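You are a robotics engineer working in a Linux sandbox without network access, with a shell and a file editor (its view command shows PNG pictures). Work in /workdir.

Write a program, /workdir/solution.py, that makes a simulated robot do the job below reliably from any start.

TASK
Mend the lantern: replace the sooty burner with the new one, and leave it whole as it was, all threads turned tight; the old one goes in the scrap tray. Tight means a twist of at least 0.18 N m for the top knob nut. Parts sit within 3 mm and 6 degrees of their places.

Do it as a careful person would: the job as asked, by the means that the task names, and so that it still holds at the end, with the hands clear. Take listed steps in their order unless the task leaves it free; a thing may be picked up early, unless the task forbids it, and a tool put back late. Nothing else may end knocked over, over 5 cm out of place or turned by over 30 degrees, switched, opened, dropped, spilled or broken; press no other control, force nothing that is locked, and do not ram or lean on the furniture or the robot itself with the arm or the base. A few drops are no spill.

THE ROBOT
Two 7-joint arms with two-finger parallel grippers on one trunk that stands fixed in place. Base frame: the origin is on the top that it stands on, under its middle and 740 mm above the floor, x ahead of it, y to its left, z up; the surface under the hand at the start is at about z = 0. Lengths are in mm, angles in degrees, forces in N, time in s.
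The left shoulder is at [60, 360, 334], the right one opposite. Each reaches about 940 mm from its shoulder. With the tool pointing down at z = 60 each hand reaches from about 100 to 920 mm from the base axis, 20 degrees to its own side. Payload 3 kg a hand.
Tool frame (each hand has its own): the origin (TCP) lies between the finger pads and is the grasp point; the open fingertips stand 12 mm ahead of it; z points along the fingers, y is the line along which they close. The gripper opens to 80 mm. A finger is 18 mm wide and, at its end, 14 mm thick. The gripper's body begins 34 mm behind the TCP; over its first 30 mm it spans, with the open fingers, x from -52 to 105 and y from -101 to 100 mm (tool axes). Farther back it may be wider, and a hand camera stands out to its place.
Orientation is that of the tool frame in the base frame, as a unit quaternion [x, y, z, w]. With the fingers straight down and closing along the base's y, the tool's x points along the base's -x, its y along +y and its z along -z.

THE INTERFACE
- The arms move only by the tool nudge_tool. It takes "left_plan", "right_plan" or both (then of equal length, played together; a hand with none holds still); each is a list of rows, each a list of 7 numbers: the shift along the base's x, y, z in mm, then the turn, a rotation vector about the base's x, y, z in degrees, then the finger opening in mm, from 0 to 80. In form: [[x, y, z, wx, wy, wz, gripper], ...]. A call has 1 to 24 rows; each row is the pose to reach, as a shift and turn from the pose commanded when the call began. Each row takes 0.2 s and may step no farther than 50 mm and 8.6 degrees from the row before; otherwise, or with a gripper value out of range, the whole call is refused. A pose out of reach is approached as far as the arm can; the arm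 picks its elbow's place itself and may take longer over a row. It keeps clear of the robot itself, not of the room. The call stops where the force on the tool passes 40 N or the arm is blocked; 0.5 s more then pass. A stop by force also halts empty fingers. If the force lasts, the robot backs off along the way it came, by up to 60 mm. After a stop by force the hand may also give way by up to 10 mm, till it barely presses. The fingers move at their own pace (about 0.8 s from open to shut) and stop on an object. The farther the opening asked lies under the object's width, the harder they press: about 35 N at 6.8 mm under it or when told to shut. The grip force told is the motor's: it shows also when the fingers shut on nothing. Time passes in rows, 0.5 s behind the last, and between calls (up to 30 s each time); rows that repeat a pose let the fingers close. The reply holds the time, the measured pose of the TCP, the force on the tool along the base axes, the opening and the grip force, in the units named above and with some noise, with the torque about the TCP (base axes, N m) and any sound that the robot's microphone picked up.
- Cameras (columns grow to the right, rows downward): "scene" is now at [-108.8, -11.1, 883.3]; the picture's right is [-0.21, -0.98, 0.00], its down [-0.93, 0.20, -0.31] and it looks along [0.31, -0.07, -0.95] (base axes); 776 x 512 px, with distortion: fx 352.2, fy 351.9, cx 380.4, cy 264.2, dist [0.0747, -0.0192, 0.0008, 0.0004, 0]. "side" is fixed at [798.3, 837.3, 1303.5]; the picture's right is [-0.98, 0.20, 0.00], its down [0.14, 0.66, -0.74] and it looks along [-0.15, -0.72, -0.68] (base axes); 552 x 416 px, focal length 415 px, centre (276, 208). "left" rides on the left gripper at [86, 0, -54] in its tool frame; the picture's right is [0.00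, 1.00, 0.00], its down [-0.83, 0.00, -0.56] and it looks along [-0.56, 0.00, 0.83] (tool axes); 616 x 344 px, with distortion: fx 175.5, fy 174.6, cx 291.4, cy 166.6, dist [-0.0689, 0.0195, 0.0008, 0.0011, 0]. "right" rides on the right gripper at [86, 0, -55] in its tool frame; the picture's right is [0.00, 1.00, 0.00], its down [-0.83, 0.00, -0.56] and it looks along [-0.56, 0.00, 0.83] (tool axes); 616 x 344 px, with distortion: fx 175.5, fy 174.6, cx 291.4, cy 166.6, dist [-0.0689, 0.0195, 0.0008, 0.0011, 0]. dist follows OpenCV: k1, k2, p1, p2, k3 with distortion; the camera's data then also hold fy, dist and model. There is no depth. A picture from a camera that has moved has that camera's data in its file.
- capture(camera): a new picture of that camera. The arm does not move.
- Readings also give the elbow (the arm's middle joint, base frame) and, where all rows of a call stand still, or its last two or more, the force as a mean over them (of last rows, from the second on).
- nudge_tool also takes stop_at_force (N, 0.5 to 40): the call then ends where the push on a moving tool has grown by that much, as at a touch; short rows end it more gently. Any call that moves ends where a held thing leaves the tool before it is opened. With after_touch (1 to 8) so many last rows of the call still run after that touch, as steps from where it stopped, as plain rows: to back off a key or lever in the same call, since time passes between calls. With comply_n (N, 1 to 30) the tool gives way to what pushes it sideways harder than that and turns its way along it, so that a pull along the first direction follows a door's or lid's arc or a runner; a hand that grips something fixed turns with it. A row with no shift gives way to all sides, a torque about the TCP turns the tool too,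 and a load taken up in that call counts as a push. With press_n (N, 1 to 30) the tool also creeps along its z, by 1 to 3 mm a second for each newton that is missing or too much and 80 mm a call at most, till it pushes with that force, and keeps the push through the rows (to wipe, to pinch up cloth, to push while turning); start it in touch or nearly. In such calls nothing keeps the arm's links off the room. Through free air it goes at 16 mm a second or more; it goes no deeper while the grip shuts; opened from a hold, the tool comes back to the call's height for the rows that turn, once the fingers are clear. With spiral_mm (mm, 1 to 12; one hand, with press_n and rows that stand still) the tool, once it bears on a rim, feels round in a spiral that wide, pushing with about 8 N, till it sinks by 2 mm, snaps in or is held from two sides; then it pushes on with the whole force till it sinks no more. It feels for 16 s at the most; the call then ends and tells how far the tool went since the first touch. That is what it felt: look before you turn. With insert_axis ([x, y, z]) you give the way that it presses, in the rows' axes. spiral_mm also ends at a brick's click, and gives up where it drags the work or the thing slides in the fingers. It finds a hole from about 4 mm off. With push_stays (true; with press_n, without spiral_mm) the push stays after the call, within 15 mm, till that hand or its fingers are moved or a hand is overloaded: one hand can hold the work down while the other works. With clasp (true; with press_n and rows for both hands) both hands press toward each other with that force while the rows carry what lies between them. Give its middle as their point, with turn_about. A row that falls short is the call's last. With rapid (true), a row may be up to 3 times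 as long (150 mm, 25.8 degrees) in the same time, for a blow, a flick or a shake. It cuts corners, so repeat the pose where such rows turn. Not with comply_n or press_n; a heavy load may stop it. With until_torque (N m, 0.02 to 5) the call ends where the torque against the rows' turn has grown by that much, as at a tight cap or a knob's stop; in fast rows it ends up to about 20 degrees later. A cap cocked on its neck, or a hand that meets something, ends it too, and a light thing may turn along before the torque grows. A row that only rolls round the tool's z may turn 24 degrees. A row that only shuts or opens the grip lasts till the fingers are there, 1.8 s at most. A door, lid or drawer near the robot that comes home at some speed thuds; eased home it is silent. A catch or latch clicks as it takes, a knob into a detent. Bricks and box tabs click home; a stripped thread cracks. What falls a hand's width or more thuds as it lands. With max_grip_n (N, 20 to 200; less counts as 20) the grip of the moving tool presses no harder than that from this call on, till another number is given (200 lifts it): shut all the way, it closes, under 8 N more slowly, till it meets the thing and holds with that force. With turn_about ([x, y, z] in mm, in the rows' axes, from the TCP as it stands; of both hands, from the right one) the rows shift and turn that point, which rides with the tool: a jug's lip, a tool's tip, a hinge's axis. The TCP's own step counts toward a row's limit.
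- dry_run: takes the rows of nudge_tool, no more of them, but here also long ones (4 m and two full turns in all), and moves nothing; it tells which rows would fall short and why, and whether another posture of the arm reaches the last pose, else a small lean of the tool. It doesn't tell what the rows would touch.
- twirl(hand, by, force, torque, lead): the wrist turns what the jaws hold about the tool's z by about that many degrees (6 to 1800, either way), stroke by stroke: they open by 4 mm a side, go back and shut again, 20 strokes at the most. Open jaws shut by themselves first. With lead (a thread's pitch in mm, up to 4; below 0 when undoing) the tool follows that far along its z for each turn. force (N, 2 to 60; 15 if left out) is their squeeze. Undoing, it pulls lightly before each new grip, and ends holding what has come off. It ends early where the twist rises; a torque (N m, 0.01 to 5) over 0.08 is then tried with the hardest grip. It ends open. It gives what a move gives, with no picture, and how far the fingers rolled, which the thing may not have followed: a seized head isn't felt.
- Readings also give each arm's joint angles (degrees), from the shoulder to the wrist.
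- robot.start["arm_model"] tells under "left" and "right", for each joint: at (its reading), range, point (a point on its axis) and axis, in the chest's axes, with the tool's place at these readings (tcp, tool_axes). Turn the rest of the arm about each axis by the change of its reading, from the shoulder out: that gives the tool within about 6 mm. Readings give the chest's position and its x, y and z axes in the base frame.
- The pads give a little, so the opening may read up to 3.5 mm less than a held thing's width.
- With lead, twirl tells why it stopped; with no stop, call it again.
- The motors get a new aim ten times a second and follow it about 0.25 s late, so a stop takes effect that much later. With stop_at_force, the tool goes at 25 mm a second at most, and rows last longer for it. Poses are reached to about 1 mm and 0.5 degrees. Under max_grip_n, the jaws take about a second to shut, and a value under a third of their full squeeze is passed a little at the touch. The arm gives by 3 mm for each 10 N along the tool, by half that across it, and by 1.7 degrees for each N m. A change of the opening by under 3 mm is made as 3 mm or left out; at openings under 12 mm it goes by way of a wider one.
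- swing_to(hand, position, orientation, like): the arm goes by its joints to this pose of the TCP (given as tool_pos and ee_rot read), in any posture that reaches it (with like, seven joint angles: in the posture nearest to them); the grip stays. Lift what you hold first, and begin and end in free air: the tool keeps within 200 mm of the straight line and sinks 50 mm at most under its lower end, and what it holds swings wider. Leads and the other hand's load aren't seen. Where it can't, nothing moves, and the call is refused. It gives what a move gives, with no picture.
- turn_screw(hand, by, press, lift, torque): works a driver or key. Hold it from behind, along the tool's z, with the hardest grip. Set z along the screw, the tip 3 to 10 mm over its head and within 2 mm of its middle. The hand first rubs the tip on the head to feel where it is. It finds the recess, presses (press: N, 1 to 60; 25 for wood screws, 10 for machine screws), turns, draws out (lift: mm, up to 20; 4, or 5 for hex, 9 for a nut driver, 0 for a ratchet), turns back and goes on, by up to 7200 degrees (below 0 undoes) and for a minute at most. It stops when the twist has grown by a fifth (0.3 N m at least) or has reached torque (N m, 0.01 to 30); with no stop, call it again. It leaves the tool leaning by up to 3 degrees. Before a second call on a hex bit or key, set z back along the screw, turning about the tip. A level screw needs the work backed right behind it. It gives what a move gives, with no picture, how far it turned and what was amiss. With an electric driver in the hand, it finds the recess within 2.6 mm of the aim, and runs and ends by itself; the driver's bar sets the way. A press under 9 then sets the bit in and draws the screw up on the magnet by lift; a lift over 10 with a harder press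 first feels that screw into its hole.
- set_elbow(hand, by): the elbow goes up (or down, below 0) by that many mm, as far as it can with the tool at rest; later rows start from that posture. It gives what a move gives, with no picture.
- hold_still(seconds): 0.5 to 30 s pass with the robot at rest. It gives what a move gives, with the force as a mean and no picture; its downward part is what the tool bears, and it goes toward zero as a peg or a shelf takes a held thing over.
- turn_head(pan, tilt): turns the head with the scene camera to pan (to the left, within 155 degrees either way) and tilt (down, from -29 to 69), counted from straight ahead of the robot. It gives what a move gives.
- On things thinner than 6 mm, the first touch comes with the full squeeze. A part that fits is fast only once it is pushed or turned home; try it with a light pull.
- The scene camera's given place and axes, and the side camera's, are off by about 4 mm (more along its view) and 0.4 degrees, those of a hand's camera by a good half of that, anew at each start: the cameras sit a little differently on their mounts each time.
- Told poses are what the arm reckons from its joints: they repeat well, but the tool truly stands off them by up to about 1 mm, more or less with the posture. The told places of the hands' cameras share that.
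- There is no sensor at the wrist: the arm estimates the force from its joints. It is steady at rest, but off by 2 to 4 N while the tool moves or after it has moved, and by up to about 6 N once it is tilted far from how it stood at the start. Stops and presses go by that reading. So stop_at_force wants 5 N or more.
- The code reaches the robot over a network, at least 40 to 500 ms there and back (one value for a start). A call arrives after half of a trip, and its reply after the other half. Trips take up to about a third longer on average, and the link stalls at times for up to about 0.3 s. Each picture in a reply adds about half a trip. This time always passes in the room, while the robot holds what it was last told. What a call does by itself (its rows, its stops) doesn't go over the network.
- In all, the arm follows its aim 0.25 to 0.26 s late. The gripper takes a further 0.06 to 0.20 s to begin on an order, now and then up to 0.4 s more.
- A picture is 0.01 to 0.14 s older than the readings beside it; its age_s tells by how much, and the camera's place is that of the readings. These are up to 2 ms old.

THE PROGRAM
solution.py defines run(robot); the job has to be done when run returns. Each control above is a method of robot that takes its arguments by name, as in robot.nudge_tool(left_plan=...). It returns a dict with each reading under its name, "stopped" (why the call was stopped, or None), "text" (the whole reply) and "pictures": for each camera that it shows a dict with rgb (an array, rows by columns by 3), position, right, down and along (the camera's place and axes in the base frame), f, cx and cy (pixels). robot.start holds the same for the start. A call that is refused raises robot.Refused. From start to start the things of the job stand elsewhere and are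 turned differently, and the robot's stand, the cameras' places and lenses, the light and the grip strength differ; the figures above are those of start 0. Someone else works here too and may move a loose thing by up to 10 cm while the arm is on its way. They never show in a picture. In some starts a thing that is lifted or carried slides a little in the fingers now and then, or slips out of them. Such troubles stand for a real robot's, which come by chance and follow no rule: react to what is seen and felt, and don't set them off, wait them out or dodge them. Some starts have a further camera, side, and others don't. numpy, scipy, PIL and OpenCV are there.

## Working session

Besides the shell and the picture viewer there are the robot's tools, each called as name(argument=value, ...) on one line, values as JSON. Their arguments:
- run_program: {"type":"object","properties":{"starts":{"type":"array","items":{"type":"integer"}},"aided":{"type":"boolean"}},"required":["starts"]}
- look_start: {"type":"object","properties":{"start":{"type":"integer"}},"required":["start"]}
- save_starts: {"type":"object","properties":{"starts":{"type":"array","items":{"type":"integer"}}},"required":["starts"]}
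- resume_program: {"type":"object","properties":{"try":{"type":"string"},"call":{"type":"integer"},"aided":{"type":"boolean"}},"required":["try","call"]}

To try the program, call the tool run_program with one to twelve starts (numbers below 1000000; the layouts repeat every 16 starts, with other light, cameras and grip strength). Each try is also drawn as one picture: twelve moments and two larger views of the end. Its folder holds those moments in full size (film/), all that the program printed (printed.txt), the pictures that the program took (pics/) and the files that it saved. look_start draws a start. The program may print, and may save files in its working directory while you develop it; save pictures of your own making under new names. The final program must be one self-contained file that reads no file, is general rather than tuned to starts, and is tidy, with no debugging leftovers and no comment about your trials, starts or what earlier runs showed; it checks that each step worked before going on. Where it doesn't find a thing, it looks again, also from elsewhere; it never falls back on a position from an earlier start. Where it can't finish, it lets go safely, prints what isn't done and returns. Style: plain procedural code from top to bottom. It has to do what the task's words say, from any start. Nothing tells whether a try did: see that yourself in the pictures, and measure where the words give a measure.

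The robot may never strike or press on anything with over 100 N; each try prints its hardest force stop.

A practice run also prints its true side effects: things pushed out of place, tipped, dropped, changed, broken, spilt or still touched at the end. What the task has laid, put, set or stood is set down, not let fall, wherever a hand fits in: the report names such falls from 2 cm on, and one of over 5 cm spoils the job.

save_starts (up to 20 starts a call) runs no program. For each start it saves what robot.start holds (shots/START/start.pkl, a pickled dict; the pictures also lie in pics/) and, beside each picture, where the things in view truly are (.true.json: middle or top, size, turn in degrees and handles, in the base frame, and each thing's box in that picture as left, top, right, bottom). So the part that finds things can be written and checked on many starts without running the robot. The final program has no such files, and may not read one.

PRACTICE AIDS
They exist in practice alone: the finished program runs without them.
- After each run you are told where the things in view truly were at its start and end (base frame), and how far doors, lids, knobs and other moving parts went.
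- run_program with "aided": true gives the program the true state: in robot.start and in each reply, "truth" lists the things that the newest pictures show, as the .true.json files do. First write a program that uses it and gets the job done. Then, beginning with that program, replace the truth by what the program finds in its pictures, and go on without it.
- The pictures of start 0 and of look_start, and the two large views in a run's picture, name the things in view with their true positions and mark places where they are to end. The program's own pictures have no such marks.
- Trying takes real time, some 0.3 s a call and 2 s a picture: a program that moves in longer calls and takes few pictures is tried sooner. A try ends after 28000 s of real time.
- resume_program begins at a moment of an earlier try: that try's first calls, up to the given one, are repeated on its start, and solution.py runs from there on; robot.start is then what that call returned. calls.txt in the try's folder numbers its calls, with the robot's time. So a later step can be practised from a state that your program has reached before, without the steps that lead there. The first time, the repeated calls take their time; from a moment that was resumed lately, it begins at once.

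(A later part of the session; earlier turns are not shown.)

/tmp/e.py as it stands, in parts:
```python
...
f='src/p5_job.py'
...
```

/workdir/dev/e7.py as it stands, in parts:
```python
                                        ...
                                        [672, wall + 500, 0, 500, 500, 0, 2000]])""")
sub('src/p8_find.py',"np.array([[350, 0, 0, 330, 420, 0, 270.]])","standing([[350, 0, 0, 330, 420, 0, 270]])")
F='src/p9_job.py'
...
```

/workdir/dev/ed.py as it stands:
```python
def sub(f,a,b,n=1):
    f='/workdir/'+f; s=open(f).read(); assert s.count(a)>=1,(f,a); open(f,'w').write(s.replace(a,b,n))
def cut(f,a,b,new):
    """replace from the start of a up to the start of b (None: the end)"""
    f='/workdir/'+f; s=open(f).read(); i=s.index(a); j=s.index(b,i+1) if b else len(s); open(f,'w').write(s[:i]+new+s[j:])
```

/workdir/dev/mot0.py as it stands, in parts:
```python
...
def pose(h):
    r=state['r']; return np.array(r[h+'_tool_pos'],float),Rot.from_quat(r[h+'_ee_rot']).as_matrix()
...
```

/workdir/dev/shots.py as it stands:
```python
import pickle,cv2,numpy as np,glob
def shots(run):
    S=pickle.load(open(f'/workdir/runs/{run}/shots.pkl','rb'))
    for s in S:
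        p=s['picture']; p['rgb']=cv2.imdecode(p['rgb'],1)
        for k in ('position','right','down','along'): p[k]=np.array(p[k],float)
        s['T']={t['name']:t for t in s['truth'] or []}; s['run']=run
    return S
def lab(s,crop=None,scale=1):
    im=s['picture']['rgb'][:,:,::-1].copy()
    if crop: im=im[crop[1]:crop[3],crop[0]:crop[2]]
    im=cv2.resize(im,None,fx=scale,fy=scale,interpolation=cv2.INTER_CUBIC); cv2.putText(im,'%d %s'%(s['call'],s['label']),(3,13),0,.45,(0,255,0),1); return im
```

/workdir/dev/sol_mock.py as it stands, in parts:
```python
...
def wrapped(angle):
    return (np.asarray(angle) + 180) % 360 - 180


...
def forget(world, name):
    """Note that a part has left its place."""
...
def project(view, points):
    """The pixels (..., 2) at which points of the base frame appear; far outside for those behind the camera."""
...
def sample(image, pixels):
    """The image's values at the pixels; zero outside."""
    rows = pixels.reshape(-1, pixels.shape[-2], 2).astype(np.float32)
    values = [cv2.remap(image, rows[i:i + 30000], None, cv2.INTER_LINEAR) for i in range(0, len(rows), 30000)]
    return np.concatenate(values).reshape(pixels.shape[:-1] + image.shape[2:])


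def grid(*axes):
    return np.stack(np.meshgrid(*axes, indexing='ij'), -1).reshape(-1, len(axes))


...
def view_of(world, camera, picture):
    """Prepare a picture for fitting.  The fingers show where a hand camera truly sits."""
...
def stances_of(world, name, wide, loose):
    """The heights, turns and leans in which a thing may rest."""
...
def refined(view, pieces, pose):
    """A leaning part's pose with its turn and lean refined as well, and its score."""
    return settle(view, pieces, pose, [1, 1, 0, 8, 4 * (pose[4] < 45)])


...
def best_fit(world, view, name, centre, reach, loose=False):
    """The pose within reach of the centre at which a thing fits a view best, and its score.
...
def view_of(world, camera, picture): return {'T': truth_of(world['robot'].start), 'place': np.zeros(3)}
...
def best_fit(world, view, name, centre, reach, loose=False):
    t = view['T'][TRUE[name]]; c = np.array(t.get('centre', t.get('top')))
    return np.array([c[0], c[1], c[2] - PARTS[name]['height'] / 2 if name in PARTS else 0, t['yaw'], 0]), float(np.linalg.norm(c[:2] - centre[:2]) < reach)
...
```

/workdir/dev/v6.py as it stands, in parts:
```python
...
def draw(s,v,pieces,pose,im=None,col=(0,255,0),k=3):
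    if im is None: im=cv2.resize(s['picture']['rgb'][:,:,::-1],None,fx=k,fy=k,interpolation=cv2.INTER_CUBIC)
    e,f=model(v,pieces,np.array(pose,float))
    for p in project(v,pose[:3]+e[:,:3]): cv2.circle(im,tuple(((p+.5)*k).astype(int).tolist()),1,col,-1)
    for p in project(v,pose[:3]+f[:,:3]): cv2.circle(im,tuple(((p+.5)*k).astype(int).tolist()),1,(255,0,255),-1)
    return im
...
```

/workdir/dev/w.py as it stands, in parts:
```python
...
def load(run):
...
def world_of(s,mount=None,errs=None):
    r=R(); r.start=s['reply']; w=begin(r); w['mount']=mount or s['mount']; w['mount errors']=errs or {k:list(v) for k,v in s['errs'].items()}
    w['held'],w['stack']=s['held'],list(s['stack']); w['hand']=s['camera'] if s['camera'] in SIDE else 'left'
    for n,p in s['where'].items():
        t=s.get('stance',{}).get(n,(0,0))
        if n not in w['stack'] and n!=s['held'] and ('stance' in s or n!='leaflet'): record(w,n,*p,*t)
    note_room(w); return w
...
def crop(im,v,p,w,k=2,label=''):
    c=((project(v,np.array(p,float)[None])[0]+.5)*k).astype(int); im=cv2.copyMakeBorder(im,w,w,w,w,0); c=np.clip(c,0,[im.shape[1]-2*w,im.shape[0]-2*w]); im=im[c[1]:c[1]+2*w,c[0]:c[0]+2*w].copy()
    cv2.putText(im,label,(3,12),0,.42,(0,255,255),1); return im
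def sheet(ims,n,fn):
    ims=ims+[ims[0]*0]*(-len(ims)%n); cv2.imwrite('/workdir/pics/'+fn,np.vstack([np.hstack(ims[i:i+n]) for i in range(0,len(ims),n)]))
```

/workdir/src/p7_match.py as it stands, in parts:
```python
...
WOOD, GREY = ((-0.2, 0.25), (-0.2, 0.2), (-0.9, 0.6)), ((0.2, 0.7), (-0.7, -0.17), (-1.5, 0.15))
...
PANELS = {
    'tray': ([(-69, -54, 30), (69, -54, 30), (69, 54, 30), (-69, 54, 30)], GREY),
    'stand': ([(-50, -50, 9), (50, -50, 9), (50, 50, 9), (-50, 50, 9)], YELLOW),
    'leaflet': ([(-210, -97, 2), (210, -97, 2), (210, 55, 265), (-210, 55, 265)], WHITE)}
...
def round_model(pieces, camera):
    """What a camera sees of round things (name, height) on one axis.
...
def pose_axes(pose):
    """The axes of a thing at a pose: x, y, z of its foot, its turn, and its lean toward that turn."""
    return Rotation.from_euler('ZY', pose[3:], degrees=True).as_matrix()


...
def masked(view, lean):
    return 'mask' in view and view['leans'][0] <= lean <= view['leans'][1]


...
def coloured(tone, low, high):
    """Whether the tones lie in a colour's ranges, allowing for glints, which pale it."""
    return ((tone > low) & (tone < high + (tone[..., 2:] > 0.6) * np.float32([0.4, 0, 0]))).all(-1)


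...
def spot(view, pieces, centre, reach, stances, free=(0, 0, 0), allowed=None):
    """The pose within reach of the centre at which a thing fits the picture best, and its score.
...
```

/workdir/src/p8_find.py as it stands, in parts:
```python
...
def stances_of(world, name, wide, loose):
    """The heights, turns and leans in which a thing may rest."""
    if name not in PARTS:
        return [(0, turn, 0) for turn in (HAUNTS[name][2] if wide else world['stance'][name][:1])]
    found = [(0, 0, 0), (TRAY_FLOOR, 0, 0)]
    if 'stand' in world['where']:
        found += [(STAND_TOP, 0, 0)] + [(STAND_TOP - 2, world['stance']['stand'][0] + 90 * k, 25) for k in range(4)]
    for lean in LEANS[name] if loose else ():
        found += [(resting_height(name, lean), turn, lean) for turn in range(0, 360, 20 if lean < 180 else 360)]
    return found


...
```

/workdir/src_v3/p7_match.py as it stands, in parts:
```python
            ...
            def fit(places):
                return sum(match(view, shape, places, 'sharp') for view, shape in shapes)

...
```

```bash
cd /workdir; cat src/p6_see.py src/p7_match.py
```

```text
# ---------------------------------------------------------------- pictures

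# Where a finger's dark pad meets its white body, counted from the pad's face: pairs of ends.
PAD_EDGES = np.array([[[8.6, 9, 9.6], [8.6, 9, -2.9]], [[7.6, 9, -4.4], [-8.4, 9, -4.4]]])
# The corners of a finger's tip and of its slanting shank.
FINGER_CORNERS = [[[x, y, z] for x in (-10, 9.5) for y in (0, 15) for z in (-5.5, 13)],
                  [[x, y, z] for x in (-10, 9.5) for y, z in ((8, -4), (16, -3), (29, -21), (29, -39), (7, -39))]]


def project(view, points):
    """The pixels (..., 2) at which points of the base frame appear; far outside for those behind the camera."""
    local = (np.asarray(points, np.float32) - view['place'].astype(np.float32)) @ view['axes'].astype(np.float32)
    depth = np.maximum(local[..., 2], 1e-3)
    x, y = np.clip(local[..., 0] / depth, -2.6, 2.6), np.clip(local[..., 1] / depth, -2.6, 2.6)
    k1, k2, p1, p2, k3 = view.get('dist', [0] * 5)
    square = x * x + y * y
    near = np.minimum(square, 5)
    scale = 1 + near * (k1 + near * (k2 + near * k3))
    right = x * scale + 2 * p1 * x * y + p2 * (square + 2 * x * x)
    down = y * scale + 2 * p2 * x * y + p1 * (square + 2 * y * y)
    return np.stack([view['cx'] + view['f'] * right, view['cy'] + view.get('fy', view['f']) * down], -1)


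def sample(image, pixels):
    """The image's values at the pixels; zero outside."""
    rows = pixels.reshape(-1, pixels.shape[-2], 2).astype(np.float32)
    values = [cv2.remap(image, rows[i:i + 30000], None, cv2.INTER_LINEAR) for i in range(0, len(rows), 30000)]
    return np.concatenate(values).reshape(pixels.shape[:-1] + image.shape[2:])


def grid(*axes):
    return np.stack(np.meshgrid(*axes, indexing='ij'), -1).reshape(-1, len(axes))


def climb(score, start, steps, rounds=7):
    """Raise the score from the start by trying ever finer steps in all its numbers; score takes a stack."""
    best = np.array(start, float)
    moves = grid(*[[-step, 0, step] if step else [0] for step in steps])
    for k in range(rounds):
        for _ in range(4):
            move = moves[np.argmax(score(best + moves * 0.6 ** k) - 1e-9 * np.abs(moves).sum(1))]
            best += move * 0.6 ** k
            if not move.any():
                break
    return best


def mount_error(view, gap):
    """How far a hand camera sits from its told place, in the tool's axes, as the fingers in its picture show."""
    grey = cv2.GaussianBlur(view['colour'].mean(2), (0, 0), 0.6)
    edges = np.linspace(PAD_EDGES[:, 0], PAD_EDGES[:, 1], 10).reshape(-1, 3) + [0, gap / 2, 0]
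    outward = np.tile([[0, 0.8, 0], [0, 0.8, -0.4]], (10, 1))
    points = np.vstack([edges + outward, edges - outward])
    points = np.vstack([points, points * [1, -1, 1]])

    def contrast(errors):
        values = sample(grey, project(view, view['tcp'] + (points - errors[:, None]) @ view['tool'].T))
        light, dark = values.reshape(len(errors), 2, 2, -1).transpose(2, 0, 1, 3)
        return ((light - dark) / (light + dark).mean(2, keepdims=True).clip(0.05)).mean((1, 2))

    errors = grid(*[np.arange(-9, 9.1, 1)] * 3)
    return climb(contrast, errors[contrast(errors).argmax()], [0.8] * 3)


def edge_maps(colour):
    """The direction in which the colour changes, as cosine and sine of twice its angle, weighted in three ways."""
    smooth = cv2.GaussianBlur(np.sqrt(colour + 0.05), (0, 0), 0.6)
    gx, gy = cv2.Scharr(smooth, -1, 1, 0) / 32, cv2.Scharr(smooth, -1, 0, 1) / 32
    doubled = np.dstack([(gx * gx - gy * gy).sum(2), (2 * gx * gy).sum(2)])
    strength = (gx * gx + gy * gy).sum(2, keepdims=True) + 0.02 ** 2
    return {'plain': doubled / strength, 'broad': cv2.GaussianBlur(doubled / strength, (0, 0), 1.2),
            'sharp': doubled / strength ** 0.75}


def tones(rgb):
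    """Each pixel's blueness, redness and brightness as logarithms, counted from those of the table's wood."""
    red, green, blue = np.log(cv2.GaussianBlur(rgb.astype(np.float32), (0, 0), 0.8) + 2).transpose(2, 0, 1)
    tone = np.dstack([blue - green, red - green, green])
    wood = (np.abs(tone[..., 0] + 0.42) < 0.22) & (np.abs(tone[..., 1] - 0.33) < 0.17)
    return tone - (np.median(tone[wood], 0) if wood.mean() > 0.02 else np.float32([-0.36, 0.33, np.median(green)]))


def blank_out(view, points):
    """Mark the part of the picture that a body with these corners hides."""
    cv2.fillConvexPoly(view['free'], cv2.convexHull(project(view, points).round().astype(np.int32)), 0)


def blank_gripper(view, gap):
    view['free'][int(view['cy'] + 0.77 * view['f']):] = 0
    for side in (1, -1):
        for corners in FINGER_CORNERS:
            blank_out(view, view['tcp'] + ((np.array(corners) + [0, gap / 2, 0]) * [1, side, 1]) @ view['tool'].T)


def blank_balls(view, centres, radii):
    around = ring(1, 0, 12) @ view['axes'].T
    for centre, radius in zip(centres, radii):
        if (centre - view['place']) @ view['axes'][:, 2] > radius + 20:
            blank_out(view, centre + radius * around)
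# ---------------------------------------------------------------- how the things look

# Round things as profiles from the foot up and inward: radius, height, and how clearly that corner shows as a rim.
PROFILES = {
    'nut': [(3, 0.1, 1), (8.4, 0.1, 0.5), (8.4, 8, 0), (13.85, 9.1, 1), (13.85, 20, 0.25), (12.7, 20.85, 1)],
    'shade': [(62.2, 2.5, 1), (19.5, 15, 1), (19.5, 30, 1), (3.5, 30, 1)],
    'chimney': [(21.5, 1, 1), (25, 1, 0.5), (24.5, 23, 1), (3.2, 23, 1)],
    'shield': [(33, 3, 1), (11.2, 6, 0), (11.2, 17, 0.5), (3.5, 17, 1)],
    'globe': [(26.3, 0, 0.7), (28.75, 0, 0.3), (28.75, 70, 1)],
    'mantle': [(10, 0, 0.5), (14, 6, 0.5), (14, 30, 1), (10, 36, 0.5), (3.5, 36, 1)],
    'burner': [(3.3, 0, 1), (16.5, 0, 0.5), (16.5, 14, 1), (11.2, 14, 0), (11.2, 23.5, 0.5), (3.3, 24, 1)],
    'lantern': [(48, 0, 0), (55.2, 30, 1), (48, 50, 0), (33, 68, 0), (35, 81, 1), (30, 81, 1), (30, 75, 0),
                (3, 75, 0), (3, ROD_TOP, 0.5)]}
PROFILES['sooty burner'] = PROFILES['burner']
# Colours as ranges of blueness, redness and brightness, counted from the wood's.
BRASS, BLUE = ((-3, -0.3), (-0.4, 0.45), (-1.5, 2)), ((0.42, 2), (-2, -0.38), (-1.5, 1))
CREAM, WHITE = ((0.1, 0.4), (-0.4, -0.12), (0, 1.2)), ((0.2, 0.5), (-0.45, -0.17), (0.15, 1.5))
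METAL, SOOT = ((0.12, 0.55), (-0.55, 0.05), (-1.3, 2)), ((0.1, 0.55), (-0.55, -0.1), (-2.5, -0.35))
WOOD, GREY = ((-0.2, 0.25), (-0.2, 0.2), (-0.9, 0.6)), ((0.2, 0.7), (-0.7, -0.17), (-1.5, 0.15))
YELLOW = ((-0.1, 0.25), (-0.35, -0.1), (0.1, 1.2))
# Rings on their upper faces: radius, height, colour.
FACES = {
    'nut': [(4, 21, BRASS), (10, 21, BRASS)],
    'shade': [(38, 9, CREAM), (54, 4, CREAM), (15, 30, BLUE)],
    'chimney': [(10, 23, METAL), (20, 23, METAL)],
    'shield': [(18, 5, METAL), (28, 4, METAL)],
    'globe': [(15, 0, WOOD)],
    'mantle': [(7.5, 36, WHITE)],
    'burner': [(7.5, 24, BRASS), (13, 14, BRASS)],
    'sooty burner': [(7.5, 24, SOOT), (13, 14, SOOT)],
    'lantern': [(49, 48, BLUE)]}
# The colours that give the silhouette of a part that may have fallen over.
MASKS = {'nut': ((-3, -0.5), *BRASS[1:]), 'burner': ((-3, -0.5), *BRASS[1:]), 'mantle': WHITE, 'chimney': METAL,
         'sooty burner': ((0.17, 0.34), (-0.32, -0.1), SOOT[2])}
# Flat things by the corners of a face, and its colour.
PANELS = {
    'tray': ([(-69, -54, 30), (69, -54, 30), (69, 54, 30), (-69, 54, 30)], GREY),
    'stand': ([(-50, -50, 9), (50, -50, 9), (50, 50, 9), (-50, 50, 9)], YELLOW),
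    'leaflet': ([(-210, -97, 2), (210, -97, 2), (210, 55, 265), (-210, 55, 265)], WHITE)}


def ring(radius, z, count):
    angles = np.arange(count) * 2 * np.pi / count
    return np.column_stack([radius * np.cos(angles), radius * np.sin(angles), np.full(count, z)])


def in_sight(points, camera, discs):
    """Whether the camera sees the points past discs (radius, height) around the z axis."""
    share = (discs[:, 1] - points[:, 2:]) / (camera[2] - points[:, 2:] + 1e-6)
    hits = points[:, None, :2] + share[..., None] * (camera - points)[:, None, :2]
    return ~((share > 0.002) & (np.linalg.norm(hits, axis=2) < discs[:, 0] - 0.3)).any(1)


def round_model(pieces, camera):
    """What a camera sees of round things (name, height) on one axis.

    Gives points on the edges with their directions and weights, and points on the faces with their colours.
    """
    edges, faces, discs = [], [], [(0, 0)]
    for name, foot in pieces:
        profile = np.array(PROFILES[name], float) + [0, foot, 0]
        for radius, z, weight in profile:
            points = ring(radius, z, 12 + 2 * int(radius / 2.5))
            edges.append(np.column_stack([points, np.cross(points, [0, 0, 1 / radius]), [weight] * len(points)]))
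        for low, high in zip(profile, profile[1:]):
            discs += [] if name == 'globe' else [(low + share * (high - low))[:2] for share in (0, 0.12, 0.5, 1)]
            grazing = low[0] / (np.hypot(*camera[:2]) + 1e-6)
            if high[1] - low[1] > 8 and abs(high[0] - low[0]) < 1 and grazing < 0.8:
                for angle in np.arctan2(camera[1], camera[0]) + np.arccos(grazing) * np.array([1, -1]):
                    edges += [[low[0] * np.cos(angle), low[0] * np.sin(angle), z, 0, 0, 1, min(1, 0.3 / grazing)]
                              for z in np.arange(low[1] + 2, high[1], 4 if low[0] > 5 else 10)]
        if name != 'globe' or foot == 0:
            faces += [[*point, *np.ravel(colour)]
                      for radius, z, colour in FACES[name] for point in ring(radius, z + foot, 10)]
    edges, faces, discs = np.vstack(edges), np.reshape(faces, (-1, 9)), np.array(discs)
    through_foot = (np.hypot(*edges[:, :2].T) < 5) & (pieces[0][0] == 'chimney')
    return (edges[(in_sight(edges[:, :3], camera, discs) | through_foot) & (edges[:, 6] > 0)],
            faces[in_sight(faces[:, :3] + [0, 0, 1], camera, discs)])


def panel_model(name):
    """The edge points and face points of a flat thing."""
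    corners, colour = np.array(PANELS[name][0], float), PANELS[name][1]
    edges = [[*(a + share * (b - a)), *((b - a) / np.linalg.norm(b - a)), 1]
             for a, b in zip(corners, np.roll(corners, 1, 0)) for share in np.linspace(0.1, 0.9, 14)]
    shares = grid(*[np.linspace(0.12, 0.88, 5)] * 2)
    points = corners[0] + shares @ (corners[[1, 3]] - corners[0])
    return np.array(edges), np.column_stack([points, np.tile(np.ravel(colour), (len(points), 1))])


def pose_axes(pose):
    """The axes of a thing at a pose: x, y, z of its foot, its turn, and its lean toward that turn."""
    return Rotation.from_euler('ZY', pose[3:], degrees=True).as_matrix()


def silhouette(name, camera):
    """Points across a camera's line of sight through a part, and whether each lies within its outline."""
    (radii, heights, _), middle = np.array(PROFILES[name]).T, np.array([0, 0, PARTS[name]['height'] / 2])
    size, across = np.hypot(radii.max(), middle[2]), np.linalg.svd([camera - middle])[2][1:]
    points = middle + grid(*[np.linspace(-1.45 * size, 1.45 * size, 29)] * 2) @ across
    rays = (camera - points) / np.linalg.norm(camera - middle)
    x, y, z = (points + np.linspace(-size, size, 31)[:, None, None] * rays).T
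    return np.column_stack([points, (np.hypot(x, y) < np.interp(z, heights, radii, 0, 0)).any(1)])


def with_mask(view, name, close=False):
    """The view with a mask of the part's colour, which serves for a part on its side or seen from close by."""
    if name not in MASKS:
        return view
    mask = coloured(view['tones'], *np.array(MASKS[name]).T).astype(np.float32)
    return dict(view, mask=mask, leans=(0, 180) if close and name != 'chimney' else (45, 135))


def masked(view, lean):
    return 'mask' in view and view['leans'][0] <= lean <= view['leans'][1]


def model(view, pieces, pose):
    """The edges and faces of a thing at a pose, in the base's axes from its foot.

    In a view with a mask of the thing's colour, its silhouette stands for the faces.
    """
    axes, name = pose_axes(pose), pieces[0][0]
    camera = (view['place'] - pose[:3]) @ axes
    edges, faces = panel_model(name) if name in PANELS else round_model(pieces, camera)
    if masked(view, pose[4]):
        faces = silhouette(name, camera)
    elif pose[4] > 135:
        foot = ring(0.6 * PARTS[name]['radius'], 0, 10)
        faces = np.column_stack([foot, np.tile(np.ravel(FACES[name][0][2]), (len(foot), 1))])
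    return (np.column_stack([edges[:, :3] @ axes.T, edges[:, 3:6] @ axes.T, edges[:, 6]]),
            np.column_stack([faces[:, :3] @ axes.T, faces[:, 3:]]))


def outline(pieces, pose, margin=1.5):
    """Points that span a thing at a pose."""
    if pieces[0][0] in PANELS:
        points = PANELS[pieces[0][0]][0]
    else:
        points = np.vstack([ring(radius + margin, foot + z, 16)
                            for name, foot in pieces for radius, z, _ in PROFILES[name]])
    return pose[:3] + points @ pose_axes(pose).T


def coloured(tone, low, high):
    """Whether the tones lie in a colour's ranges, allowing for glints, which pale it."""
    return ((tone > low) & (tone < high + (tone[..., 2:] > 0.6) * np.float32([0.4, 0, 0]))).all(-1)


def match(view, shape, places, kind):
    """How well a model fits a picture at each of the places, by its edges and by the colours of its faces."""
    edges, faces = shape
    by_silhouette = faces.shape[1] == 4
    kind = 'plain' if by_silhouette and kind == 'sharp' else kind
    pixels = project(view, places[:, None] + edges[:, :3])
    middle = project(view, places.mean(0) + edges[None, :, :3])
    dx, dy = (project(view, places.mean(0) + edges[:, :3] + edges[:, 3:6]) - middle[0]).T
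    across = np.column_stack([dy * dy - dx * dx, -2 * dx * dy]) / (dx * dx + dy * dy + 1e-9)[:, None]
    weights = edges[:, 6] * (sample(view['free'], middle if kind == 'sharp' else pixels) > 0.99)
    fit = ((sample(view[kind], pixels) * across).sum(2) * weights).sum(1)
    fit /= np.sqrt(weights.sum(1) * edges[:, 6].sum() + 1)
    if kind == 'sharp' or len(faces) == 0:
        return fit
    pixels = project(view, places[:, None] + faces[:, :3])
    free = sample(view['free'], pixels) > 0.99
    if by_silhouette:
        mask, inside = sample(view['mask'], pixels), faces[:, 3]
        shared, either = (free * mask * inside).sum(1), (free * np.maximum(mask, inside)).sum(1)
        return (shared / (either + 0.3 * (~free * inside).sum(1))) ** 1.5 * (0.7 + 0.3 * fit)
    right = coloured(sample(view['tones'], pixels), faces[:, 3::2], faces[:, 4::2])
    return fit * (0.35 + 0.65 * ((right & free).sum(1) + 0.5) / (free.sum(1) + 1))


def settle(view, pieces, pose, steps):
    """Refine a pose by steps in its place, turn and lean; gives the pose and its score."""
    pose = np.array(pose, float)
    places = pose[:3] + grid(np.arange(-6, 7), np.arange(-6, 7), [0]) * steps[:3]
    pose[:3] = places[match(view, model(view, pieces, pose), places, 'sharp').argmax()]
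    for scale in (1, 0.6, 0.35, 0.2) if any(steps[3:]) else (1,):
        options = []
        for turn in grid(*[[0, -step, step] if step else [0] for step in steps[3:]]) * scale:
            turned = pose + [0, 0, 0, *turn]
            fit = partial(match, view, model(view, pieces, turned), kind='sharp')
            turned[:3] = climb(fit, pose[:3], np.array(steps[:3]) * scale, 3 if any(steps[3:]) else 6)
            options.append((fit(turned[None, :3])[0], turned))
        pose = max(options, key=lambda option: option[0])[1]
    return pose, match(view, model(view, pieces, pose), pose[None, :3], 'plain')[0]


def spot(view, pieces, centre, reach, stances, free=(0, 0, 0), allowed=None):
    """The pose within reach of the centre at which a thing fits the picture best, and its score.

    stances are the heights, turns and leans to try, free the steps by which these may then change.
    allowed tells for places and a stance whether the thing can be there.
    """
    centre, found = np.array(centre[:2], float), []
    top = outline(pieces, np.array([*centre, *stances[0]]))[:, 2].max()
    step = np.clip(2 * np.linalg.norm(view['place'] - [*centre, top]) / view['f'], 1.2, 6)
    cell = min(2 * reach, 20 * step)
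    count = np.ceil(reach / cell - 0.5)
    shifts = grid(*[np.arange(-cell / 2, cell / 2 + step / 2, step)] * 2)
    for middle in centre + cell * grid(*[np.arange(-count, count + 1)] * 2):
        near = (middle + shifts)[np.linalg.norm(middle + shifts - centre, axis=1) <= reach]
        for stance in stances if len(near) else ():
            places = np.column_stack([near, np.full(len(near), stance[0])])
            places = places[allowed(places, stance)] if allowed else places
            if len(places):
                scores = match(view, model(view, pieces, np.array([*middle, *stance])), places, 'broad')
                found.append((scores.max(), [*places[scores.argmax(), :2], *stance]))
    found.sort(key=lambda option: -option[0])
    options = []
    for lean in {stance[2] for stance in stances}:
        poses = [pose for _, pose in found if pose[4] == lean]
        options += [settle(view, pieces, pose, [step / 2, step / 2, *free]) for pose in poses[:4]]
    return max(options, key=lambda option: option[1], default=(None, 0))
```

```bash
cd /workdir/dev; cat > u14.py <<'E'
from w import *
runs=sorted({f.split('/')[-2] for f in glob.glob('../runs/0*/log.txt') if any('TRUTH lantern globe' in l and ('tilt 9' in l or 'tilt 8' in l) for l in open(f))})
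print(runs); out=[]
for run in runs:
    if not os.path.exists('../runs/%s/shots.pkl'%run): continue
    n=0
    for s in load(run):
        t=s['T'].get('lantern globe')
        if t and 80<t['tilt']<100 and t['centre'][2]<35 and s['held'] is None and s['label'].startswith(('find_loose','search','inspect','rest')) and n<6:
            n+=1; s['run']=run; out.append(s)
pickle.dump(out,open('/tmp/globes.pkl','wb')); ims=[]
for s in out:
    w=world_of(s); v=view_of(w,s['camera'],s['picture']); c=s['T']['lantern globe']['centre']
    im=cv2.resize(s['picture']['rgb'][:,:,::-1],None,fx=2,fy=2,interpolation=cv2.INTER_CUBIC)
    ims.append(crop(im,v,c,85,label=s['run'][:3]+s['run'][9:]+s['camera'][:2]+s['label'][:6]))
print(len(ims)); sheet(ims[:48],8,'u1.png')
E
python3 u14.py
```

```text
['032_start12', '033_start11', '036_start331', '037_start402', '037_start407', '037_start408']
35
```

View /workdir/pics/u1.png

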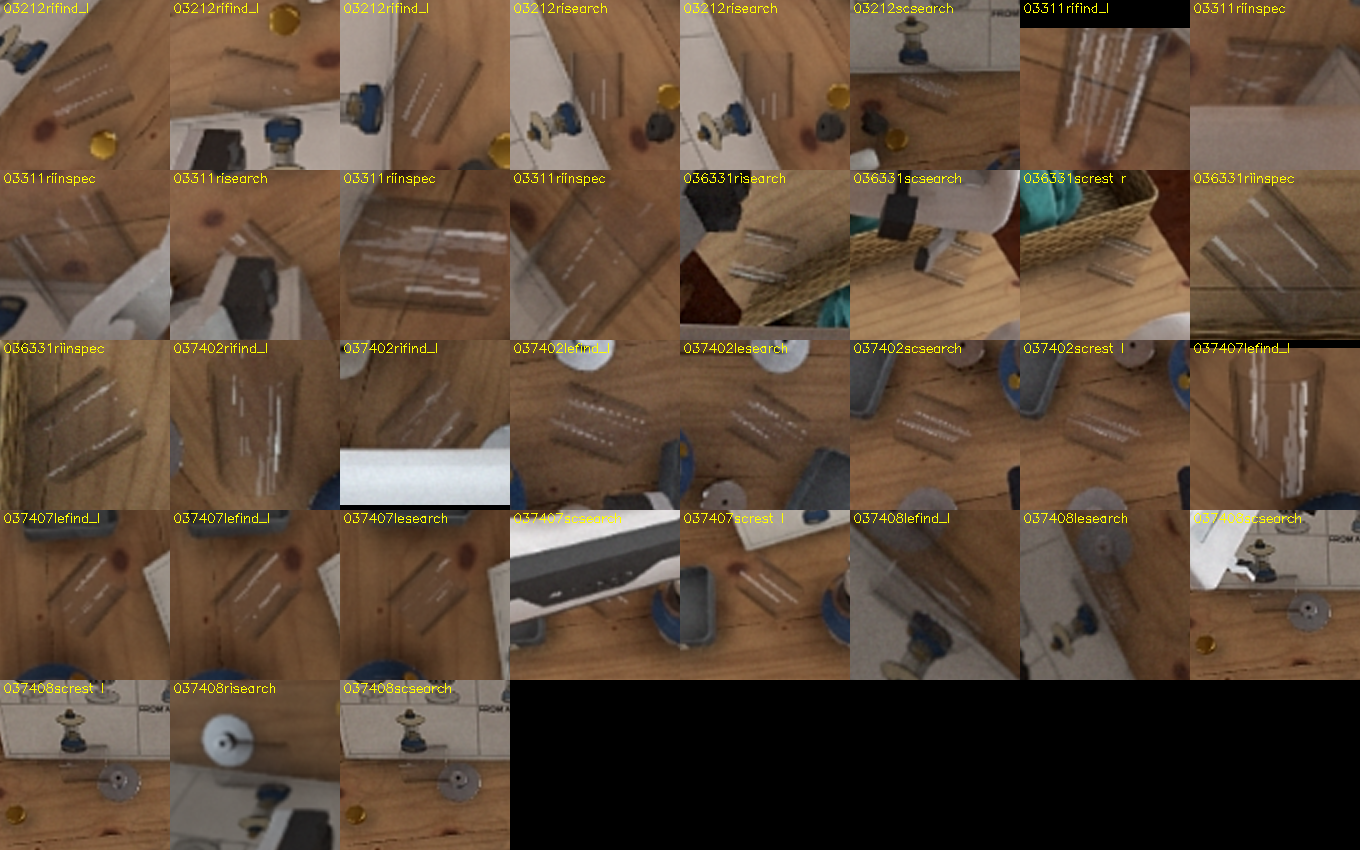

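```bash
cd /workdir/dev; cp -r ../src ../src_v9; cat > e1.py <<'E'
from ed import *
f='src/p7_match.py'
sub(f,'''def panel_model(name):''','''def lying_globe_model(camera):
    """The globe on its side shows as two dark lines: their edge points, and points on and beside them."""
    grazing = np.arctan2(camera[1], camera[0]) + np.arccos(27 / max(30, np.hypot(*camera[:2]))) * np.array([1, -1])
    angle, radius, z = grid(grazing, [26.5, 20.5, 32.5, 24, 29], np.linspace(4, 66, 9)).T
    points = np.column_stack([radius * np.cos(angle), radius * np.sin(angle), z])
    on_edge = np.isin(radius, [24, 29])
    return np.column_stack([points[on_edge], np.tile([0, 0, 1, 1], (on_edge.sum(), 1))]), points[~on_edge]


def panel_model(name):''')
sub(f,'''    edges, faces = panel_model(name) if name in PANELS else round_model(pieces, camera)
    if masked(view, pose[4]):
''','''    edges, faces = panel_model(name) if name in PANELS else round_model(pieces, camera)
    if name == 'globe' and pose[4] > 45:
        edges, faces = lying_globe_model(camera)
    elif masked(view, pose[4]):
''')
sub(f,'''    right = coloured(sample(view['tones'], pixels), faces[:, 3::2], faces[:, 4::2])
''','''    tone = sample(view['tones'], pixels)
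    if faces.shape[1] == 3:
        light = tone[..., 2].reshape(len(places), 2, 3, -1)
        dark = np.clip((light[:, :, 1:].min(2) - light[:, :, 0]) / 0.06, 0.3 * (kind == 'broad'), 1).mean(2).min(1)
        return np.sqrt(fit.clip(0)) * dark * (coloured(tone, *np.array(WOOD).T) & free).mean(1)
    right = coloured(tone, faces[:, 3::2], faces[:, 4::2])
''')
E
python3 e1.py; cat > u15.py <<'E'
from w import *
from multiprocessing import Pool
S=pickle.load(open('/tmp/globes.pkl','rb'))
def one(i):
    s=S[i]; w=world_of(s); forget(w,'globe'); v=view_of(w,s['camera'],s['picture']); t=s['T']['lantern globe']; c=np.array(t['centre'])
    mid=lambda p:p[:3]+pose_axes(p)[:,2]*35
    st=[x for x in stances_of(w,'globe',0,1)]
    p,a=spot(v,[('globe',0)],c,40,[x for x in st if x[2]==90]); p,a=refined(v,[('globe',0)],p)
    u=spot(v,[('globe',0)],c,40,st[:1])[1]
    q,b=best_fit(w,v,'globe',c+[40,-30,0],300,True)
    return '%2d %s %-5s near %.2f err %3.0f turn %4.0f upr %.2f | wide %.2f err %3.0f lean %.0f'%(i,s['run'][9:],s['camera'],a,np.linalg.norm((mid(p)-c)[:2]),wrapped(2*(p[3]-t['yaw']-90))/2,u,b,np.linalg.norm((mid(q)-c)[:2]),q[4])
print('\n'.join(Pool(2).map(one,range(len(S)))))
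E
time OMP_NUM_THREADS=1 python3 u15.py
```

```text
 0 12 right near 0.68 err   2 turn    3 upr 0.26 | wide 0.42 err   2 lean 90
 1 12 right near 0.00 err   6 turn   20 upr 0.17 | wide 0.44 err  89 lean 90
 2 12 right near 0.00 err   2 turn    2 upr 0.21 | wide 0.39 err  86 lean 90
 3 12 right near 0.00 err  37 turn   23 upr 0.17 | wide 0.24 err  55 lean 0
 4 12 right near 0.12 err  10 turn   -3 upr 0.22 | wide 0.48 err  80 lean 90
 5 12 scene near 0.02 err  13 turn    6 upr 0.18 | wide 0.23 err 191 lean 0
 6 11 right near 0.64 err   7 turn   -1 upr 0.18 | wide 0.27 err 226 lean 0
 7 11 right near 0.05 err  65 turn   50 upr 0.14 | wide 0.50 err 228 lean 90
 8 11 right near 0.06 err  14 turn    2 upr 0.18 | wide 0.05 err 280 lean 90
 9 11 right near 0.00 err  65 turn   53 upr 0.08 | wide 0.42 err 242 lean 90
10 11 right near 0.74 err   4 turn   -1 upr 0.18 | wide 0.24 err  91 lean 90
11 11 right near 0.40 err  14 turn   -1 upr 0.15 | wide 0.41 err  15 lean 90
12 331 right near 0.72 err   4 turn   -0 upr 0.06 | wide 0.70 err   5 lean 90
13 331 scene near 0.14 err  53 turn   23 upr 0.16 | wide 0.26 err  43 lean 90
14 331 scene near 0.71 err  19 turn   -0 upr 0.19 | wide 0.71 err  19 lean 90
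15 331 right near 0.71 err   1 turn    1 upr 0.19 | wide 0.81 err   1 lean 90
16 331 right near 0.78 err   3 turn   -1 upr 0.22 | wide 0.79 err   3 lean 90
17 402 right near 0.00 err   9 turn    0 upr 0.32 | wide 0.28 err  46 lean 0
18 402 right near 0.20 err  55 turn   36 upr 0.31 | wide 0.00 err 249 lean 90
19 402 left  near 0.43 err   3 turn    0 upr 0.27 | wide 0.56 err   3 lean 90
20 402 left  near 0.52 err   3 turn    0 upr 0.22 | wide 0.48 err   3 lean 90
21 402 scene near 0.77 err   3 turn    0 upr 0.15 | wide 0.80 err   3 lean 90
22 402 scene near 0.56 err   4 turn    2 upr 0.18 | wide 0.58 err   4 lean 90
23 407 left  near 0.45 err   2 turn   -3 upr 0.30 | wide 0.46 err   2 lean 90
24 407 left  near 0.89 err   3 turn   -0 upr 0.30 | wide 0.86 err   3 lean 90
25 407 left  near 0.87 err   2 turn   -1 upr 0.18 | wide 0.86 err   2 lean 90
26 407 left  near 0.89 err   3 turn   -1 upr 0.37 | wide 0.89 err   3 lean 90
27 407 scene near 0.00 err  91 turn  -17 upr 0.08 | wide 0.33 err 256 lean 0
28 407 scene near 0.18 err  13 turn   -2 upr 0.25 | wide 0.32 err  13 lean 90
29 408 left  near 0.13 err  31 turn   15 upr 0.13 | wide 0.23 err 213 lean 0
30 408 left  near 0.00 err  71 turn   -1 upr 0.09 | wide 0.34 err 229 lean 0
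31 408 scene near 0.00 err  77 turn   -1 upr 0.12 | wide 0.21 err 226 lean 90
32 408 scene near 0.00 err  36 turn    5 upr 0.04 | wide 0.00 err 241 lean 90
33 408 right near 0.05 err  45 turn  -37 upr 0.37 | wide 0.28 err 195 lean 0
34 408 scene near 0.00 err  37 turn    5 upr 0.14 | wide 0.23 err 310 lean 0
real	1m35.774s
user	2m59.493s
sys	0m0.648s
```

```bash
cd /workdir/dev; cat > e1.py <<'E'
from ed import *
f='src/p7_match.py'
sub(f,'''    by_silhouette = faces.shape[1] == 4
    kind = 'plain' if by_silhouette and kind == 'sharp' else kind
''','''    by_lines, by_silhouette = faces.shape[1] == 3, faces.shape[1] == 4
    kind = 'plain' if kind == 'sharp' and (by_lines or by_silhouette) else kind
''')
sub(f,"    if faces.shape[1] == 3:\n","    if by_lines:\n")
sub(f,"0.3 * (kind == 'broad'), 1)","0.1, 1)")
sub('src/p8_find.py',"20 if lean < 180 else 360","19 if lean < 180 else 360")
E
python3 e1.py; cat >> u15.py <<'E'
E
python3 - <<'E'
s=open('u15.py').read()
s=s.replace("    return '%2d","    im=draw(s,v,[('globe',0)],q); im=crop(im,v,mid(q),85,label='%d %.2f'%(i,b))\n    return im,'%2d")
s=s.replace("print('\\n'.join(Pool(2).map(one,range(len(S)))))","R=Pool(2).map(one,range(len(S))); print('\\n'.join(r[1] for r in R)); sheet([r[0] for r in R],8,'u1.png')")
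open('u15.py','w').write(s)
E
OMP_NUM_THREADS=1 python3 u15.py
```

```text
 0 12 right near 0.83 err   3 turn    0 upr 0.26 | wide 0.60 err  99 lean 90
 1 12 right near 0.39 err  10 turn   29 upr 0.17 | wide 0.62 err 100 lean 90
 2 12 right near 0.39 err   3 turn   -3 upr 0.21 | wide 0.56 err  96 lean 90
 3 12 right near 0.38 err   2 turn   -8 upr 0.17 | wide 0.42 err  78 lean 90
 4 12 right near 0.33 err  28 turn   22 upr 0.22 | wide 0.50 err  81 lean 90
 5 12 scene near 0.28 err   9 turn   -7 upr 0.18 | wide 0.40 err 249 lean 90
 6 11 right near 0.65 err   8 turn   -0 upr 0.18 | wide 0.65 err   8 lean 90
 7 11 right near 0.17 err  77 turn   82 upr 0.14 | wide 0.55 err 226 lean 90
 8 11 right near 0.35 err  17 turn   -1 upr 0.18 | wide 0.42 err 239 lean 90
 9 11 right near 0.11 err  28 turn    3 upr 0.08 | wide 0.51 err 255 lean 90
10 11 right near 0.79 err   3 turn    2 upr 0.18 | wide 0.37 err  99 lean 90
11 11 right near 0.55 err   3 turn    1 upr 0.15 | wide 0.54 err   3 lean 90
12 331 right near 0.83 err   4 turn    2 upr 0.06 | wide 0.83 err   4 lean 90
13 331 scene near 0.36 err  51 turn   -3 upr 0.16 | wide 0.36 err  55 lean 90
14 331 scene near 0.76 err  19 turn    1 upr 0.19 | wide 0.76 err  19 lean 90
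15 331 right near 0.83 err   2 turn   -1 upr 0.19 | wide 0.83 err   2 lean 90
16 331 right near 0.84 err   2 turn   -1 upr 0.22 | wide 0.84 err   2 lean 90
17 402 right near 0.86 err   1 turn   -1 upr 0.32 | wide 0.86 err   1 lean 90
18 402 right near 0.28 err  47 turn   26 upr 0.31 | wide 0.45 err 291 lean 90
19 402 left  near 0.69 err   2 turn   -3 upr 0.27 | wide 0.69 err   2 lean 90
20 402 left  near 0.73 err   2 turn   -1 upr 0.22 | wide 0.73 err   2 lean 90
21 402 scene near 0.83 err   2 turn   -0 upr 0.15 | wide 0.83 err   3 lean 90
22 402 scene near 0.71 err   1 turn   -0 upr 0.18 | wide 0.71 err   1 lean 90
23 407 left  near 0.86 err   3 turn    0 upr 0.30 | wide 0.86 err   2 lean 90
24 407 left  near 0.88 err   3 turn   -1 upr 0.30 | wide 0.88 err   3 lean 90
25 407 left  near 0.89 err   2 turn   -1 upr 0.18 | wide 0.89 err   2 lean 90
26 407 left  near 0.89 err   3 turn    1 upr 0.37 | wide 0.89 err   3 lean 90
27 407 scene near 0.09 err  78 turn   50 upr 0.08 | wide 0.73 err 209 lean 90
28 407 scene near 0.58 err  11 turn   -2 upr 0.25 | wide 0.74 err 209 lean 90
29 408 left  near 0.33 err  45 turn    7 upr 0.13 | wide 0.33 err  44 lean 90
30 408 left  near 0.26 err  73 turn   10 upr 0.09 | wide 0.40 err 221 lean 90
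31 408 scene near 0.24 err  35 turn    1 upr 0.12 | wide 0.48 err 229 lean 90
32 408 scene near 0.31 err  31 turn   11 upr 0.04 | wide 0.46 err 178 lean 90
33 408 right near 0.16 err   9 turn   -6 upr 0.37 | wide 0.34 err 216 lean 90
34 408 scene near 0.28 err  76 turn    9 upr 0.14 | wide 0.44 err 230 lean 90
```

View /workdir/pics/u1.png

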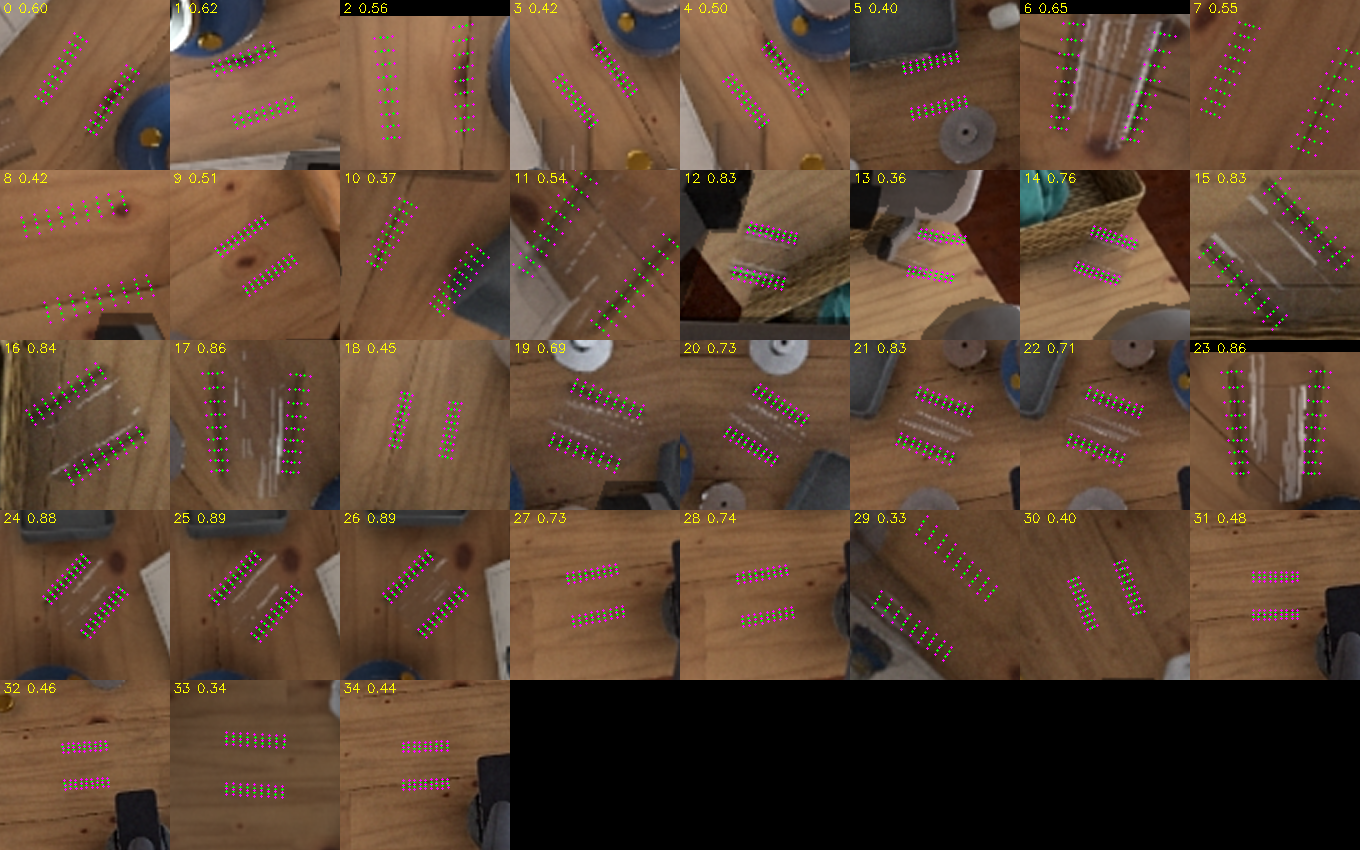

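```bash
cd /workdir/dev; cat > u16.py <<'E'
from w import *
from multiprocessing import Pool
S=pickle.load(open('/tmp/globes.pkl','rb'))
def prof(v,p):
    A=pose_axes(p); camera=(v['place']-p[:3])@A
    g=np.arctan2(camera[1],camera[0])+np.arccos(27/max(30,np.hypot(*camera[:2])))*np.array([1,-1])
    a,r,z=grid(g,[32.5,26.5,20.5,15,9,3],np.linspace(4,66,9)).T
    t=sample(v['tones'],project(v,(p[:3]+np.column_stack([r*np.cos(a),r*np.sin(a),z])@A.T)[None]))[0].reshape(2,6,9,3); o=np.median(t[:,0],(0,1))
    return (100*np.r_[t[:,1].mean((0,1))-o,t[:,2:].mean((0,1,2))-o]).round().astype(int)
def one(i):
    s=S[i]; w=world_of(s); forget(w,'globe'); v=view_of(w,s['camera'],s['picture']); t=s['T']['lantern globe']; c=np.array(t['centre'])
    mid=lambda p:p[:3]+pose_axes(p)[:,2]*35
    st=[x for x in stances_of(w,'globe',0,1)]
    p,a=spot(v,[('globe',0)],c,40,[x for x in st if x[2]==90]); p,a=refined(v,[('globe',0)],p)
    q,b=best_fit(w,v,'globe',c+[40,-30,0],300,True)
    return '%2d T %-36s F %s'%(i,('%.2f '%a+str(prof(v,p)))*int(np.linalg.norm((mid(p)-c)[:2])<20),('%.2f '%b+str(prof(v,q)))*int(np.linalg.norm((mid(q)-c)[:2])>60))
print('\n'.join(Pool(2).map(one,range(len(S)))))
E
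OMP_NUM_THREADS=1 python3 u16.py
```

```text
 0 T 0.83 [  2   0 -24   7  -1  -2]       F 0.60 [ -2   6 -14  -1   3   6]
 1 T 0.39 [ -5   4 -17  -6   6 -11]       F 0.62 [  1   3 -16   0   2   3]
 2 T 0.39 [  8  -5 -26   6  -1 -12]       F 0.56 [  0   6 -16  -1   2   5]
 3 T 0.38 [  8  -4 -17   5   0  -5]       F 0.42 [-1  4 -8 -1  1 10]
 4 T                                      F 0.50 [ -1   4 -12  -1   1   8]
 5 T 0.28 [  5  -3 -19   5  -1  -4]       F 0.40 [-14   9  -8 -14  10   2]
 6 T 0.65 [  2  -2 -25  16 -11  16]       F 
 7 T                                      F 0.55 [ -1   2 -10  -1  -1   2]
 8 T 0.35 [  5  -4 -16   6  -2  -7]       F 0.42 [ -1   3 -13  -1   3  -8]
 9 T                                      F 0.51 [-1  1 -5  1  2 -2]
10 T 0.79 [  2  -2 -33  16 -11   5]       F 0.37 [  4  -2 -23  -5   6  -5]
11 T 0.55 [  6  -4 -28  10  -4 -12]       F 
12 T 0.83 [  0   0 -26   7  -4   2]       F 
13 T                                      F 
14 T 0.76 [  0  -2 -21   5  -4  -3]       F 
15 T 0.83 [  1   0 -33  11  -3  -5]       F 
16 T 0.84 [  0   0 -39   8  -2 -14]       F 
17 T 0.86 [ -1   1 -31  11  -5  -2]       F 
18 T                                      F 0.45 [-1  1 -7  0 -2  4]
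19 T 0.69 [  0   0 -25  10  -3  -3]       F 
20 T 0.73 [  0   1 -24  10  -4  -2]       F 
21 T 0.83 [ -1   3 -28  10  -3  -5]       F 
22 T 0.71 [  0   1 -25  10  -3  -5]       F 
23 T 0.86 [ -1   0 -35  15  -9   5]       F 
24 T 0.88 [  1   0 -28   8  -4  -2]       F 
25 T 0.89 [  0   0 -29   9  -4  -1]       F 
26 T 0.89 [ -1   1 -26   8  -3  -3]       F 
27 T                                      F 0.73 [ -3   3 -12  -1   1  -3]
28 T 0.58 [  0   1 -22  11  -4   1]       F 0.74 [ -3   3 -13  -2   1  -2]
29 T                                      F 
30 T                                      F 0.40 [-1  2 -5  1 -1  5]
31 T                                      F 0.48 [-2  1 -5  1 -1  4]
32 T                                      F 0.46 [-2  2 -8 -1  1 -4]
33 T 0.16 [ -3   4 -18  -8  10  -1]       F 0.34 [-1  1 -6  0  0  1]
34 T                                      F 0.44 [-2  1 -4  0 -1  3]
```

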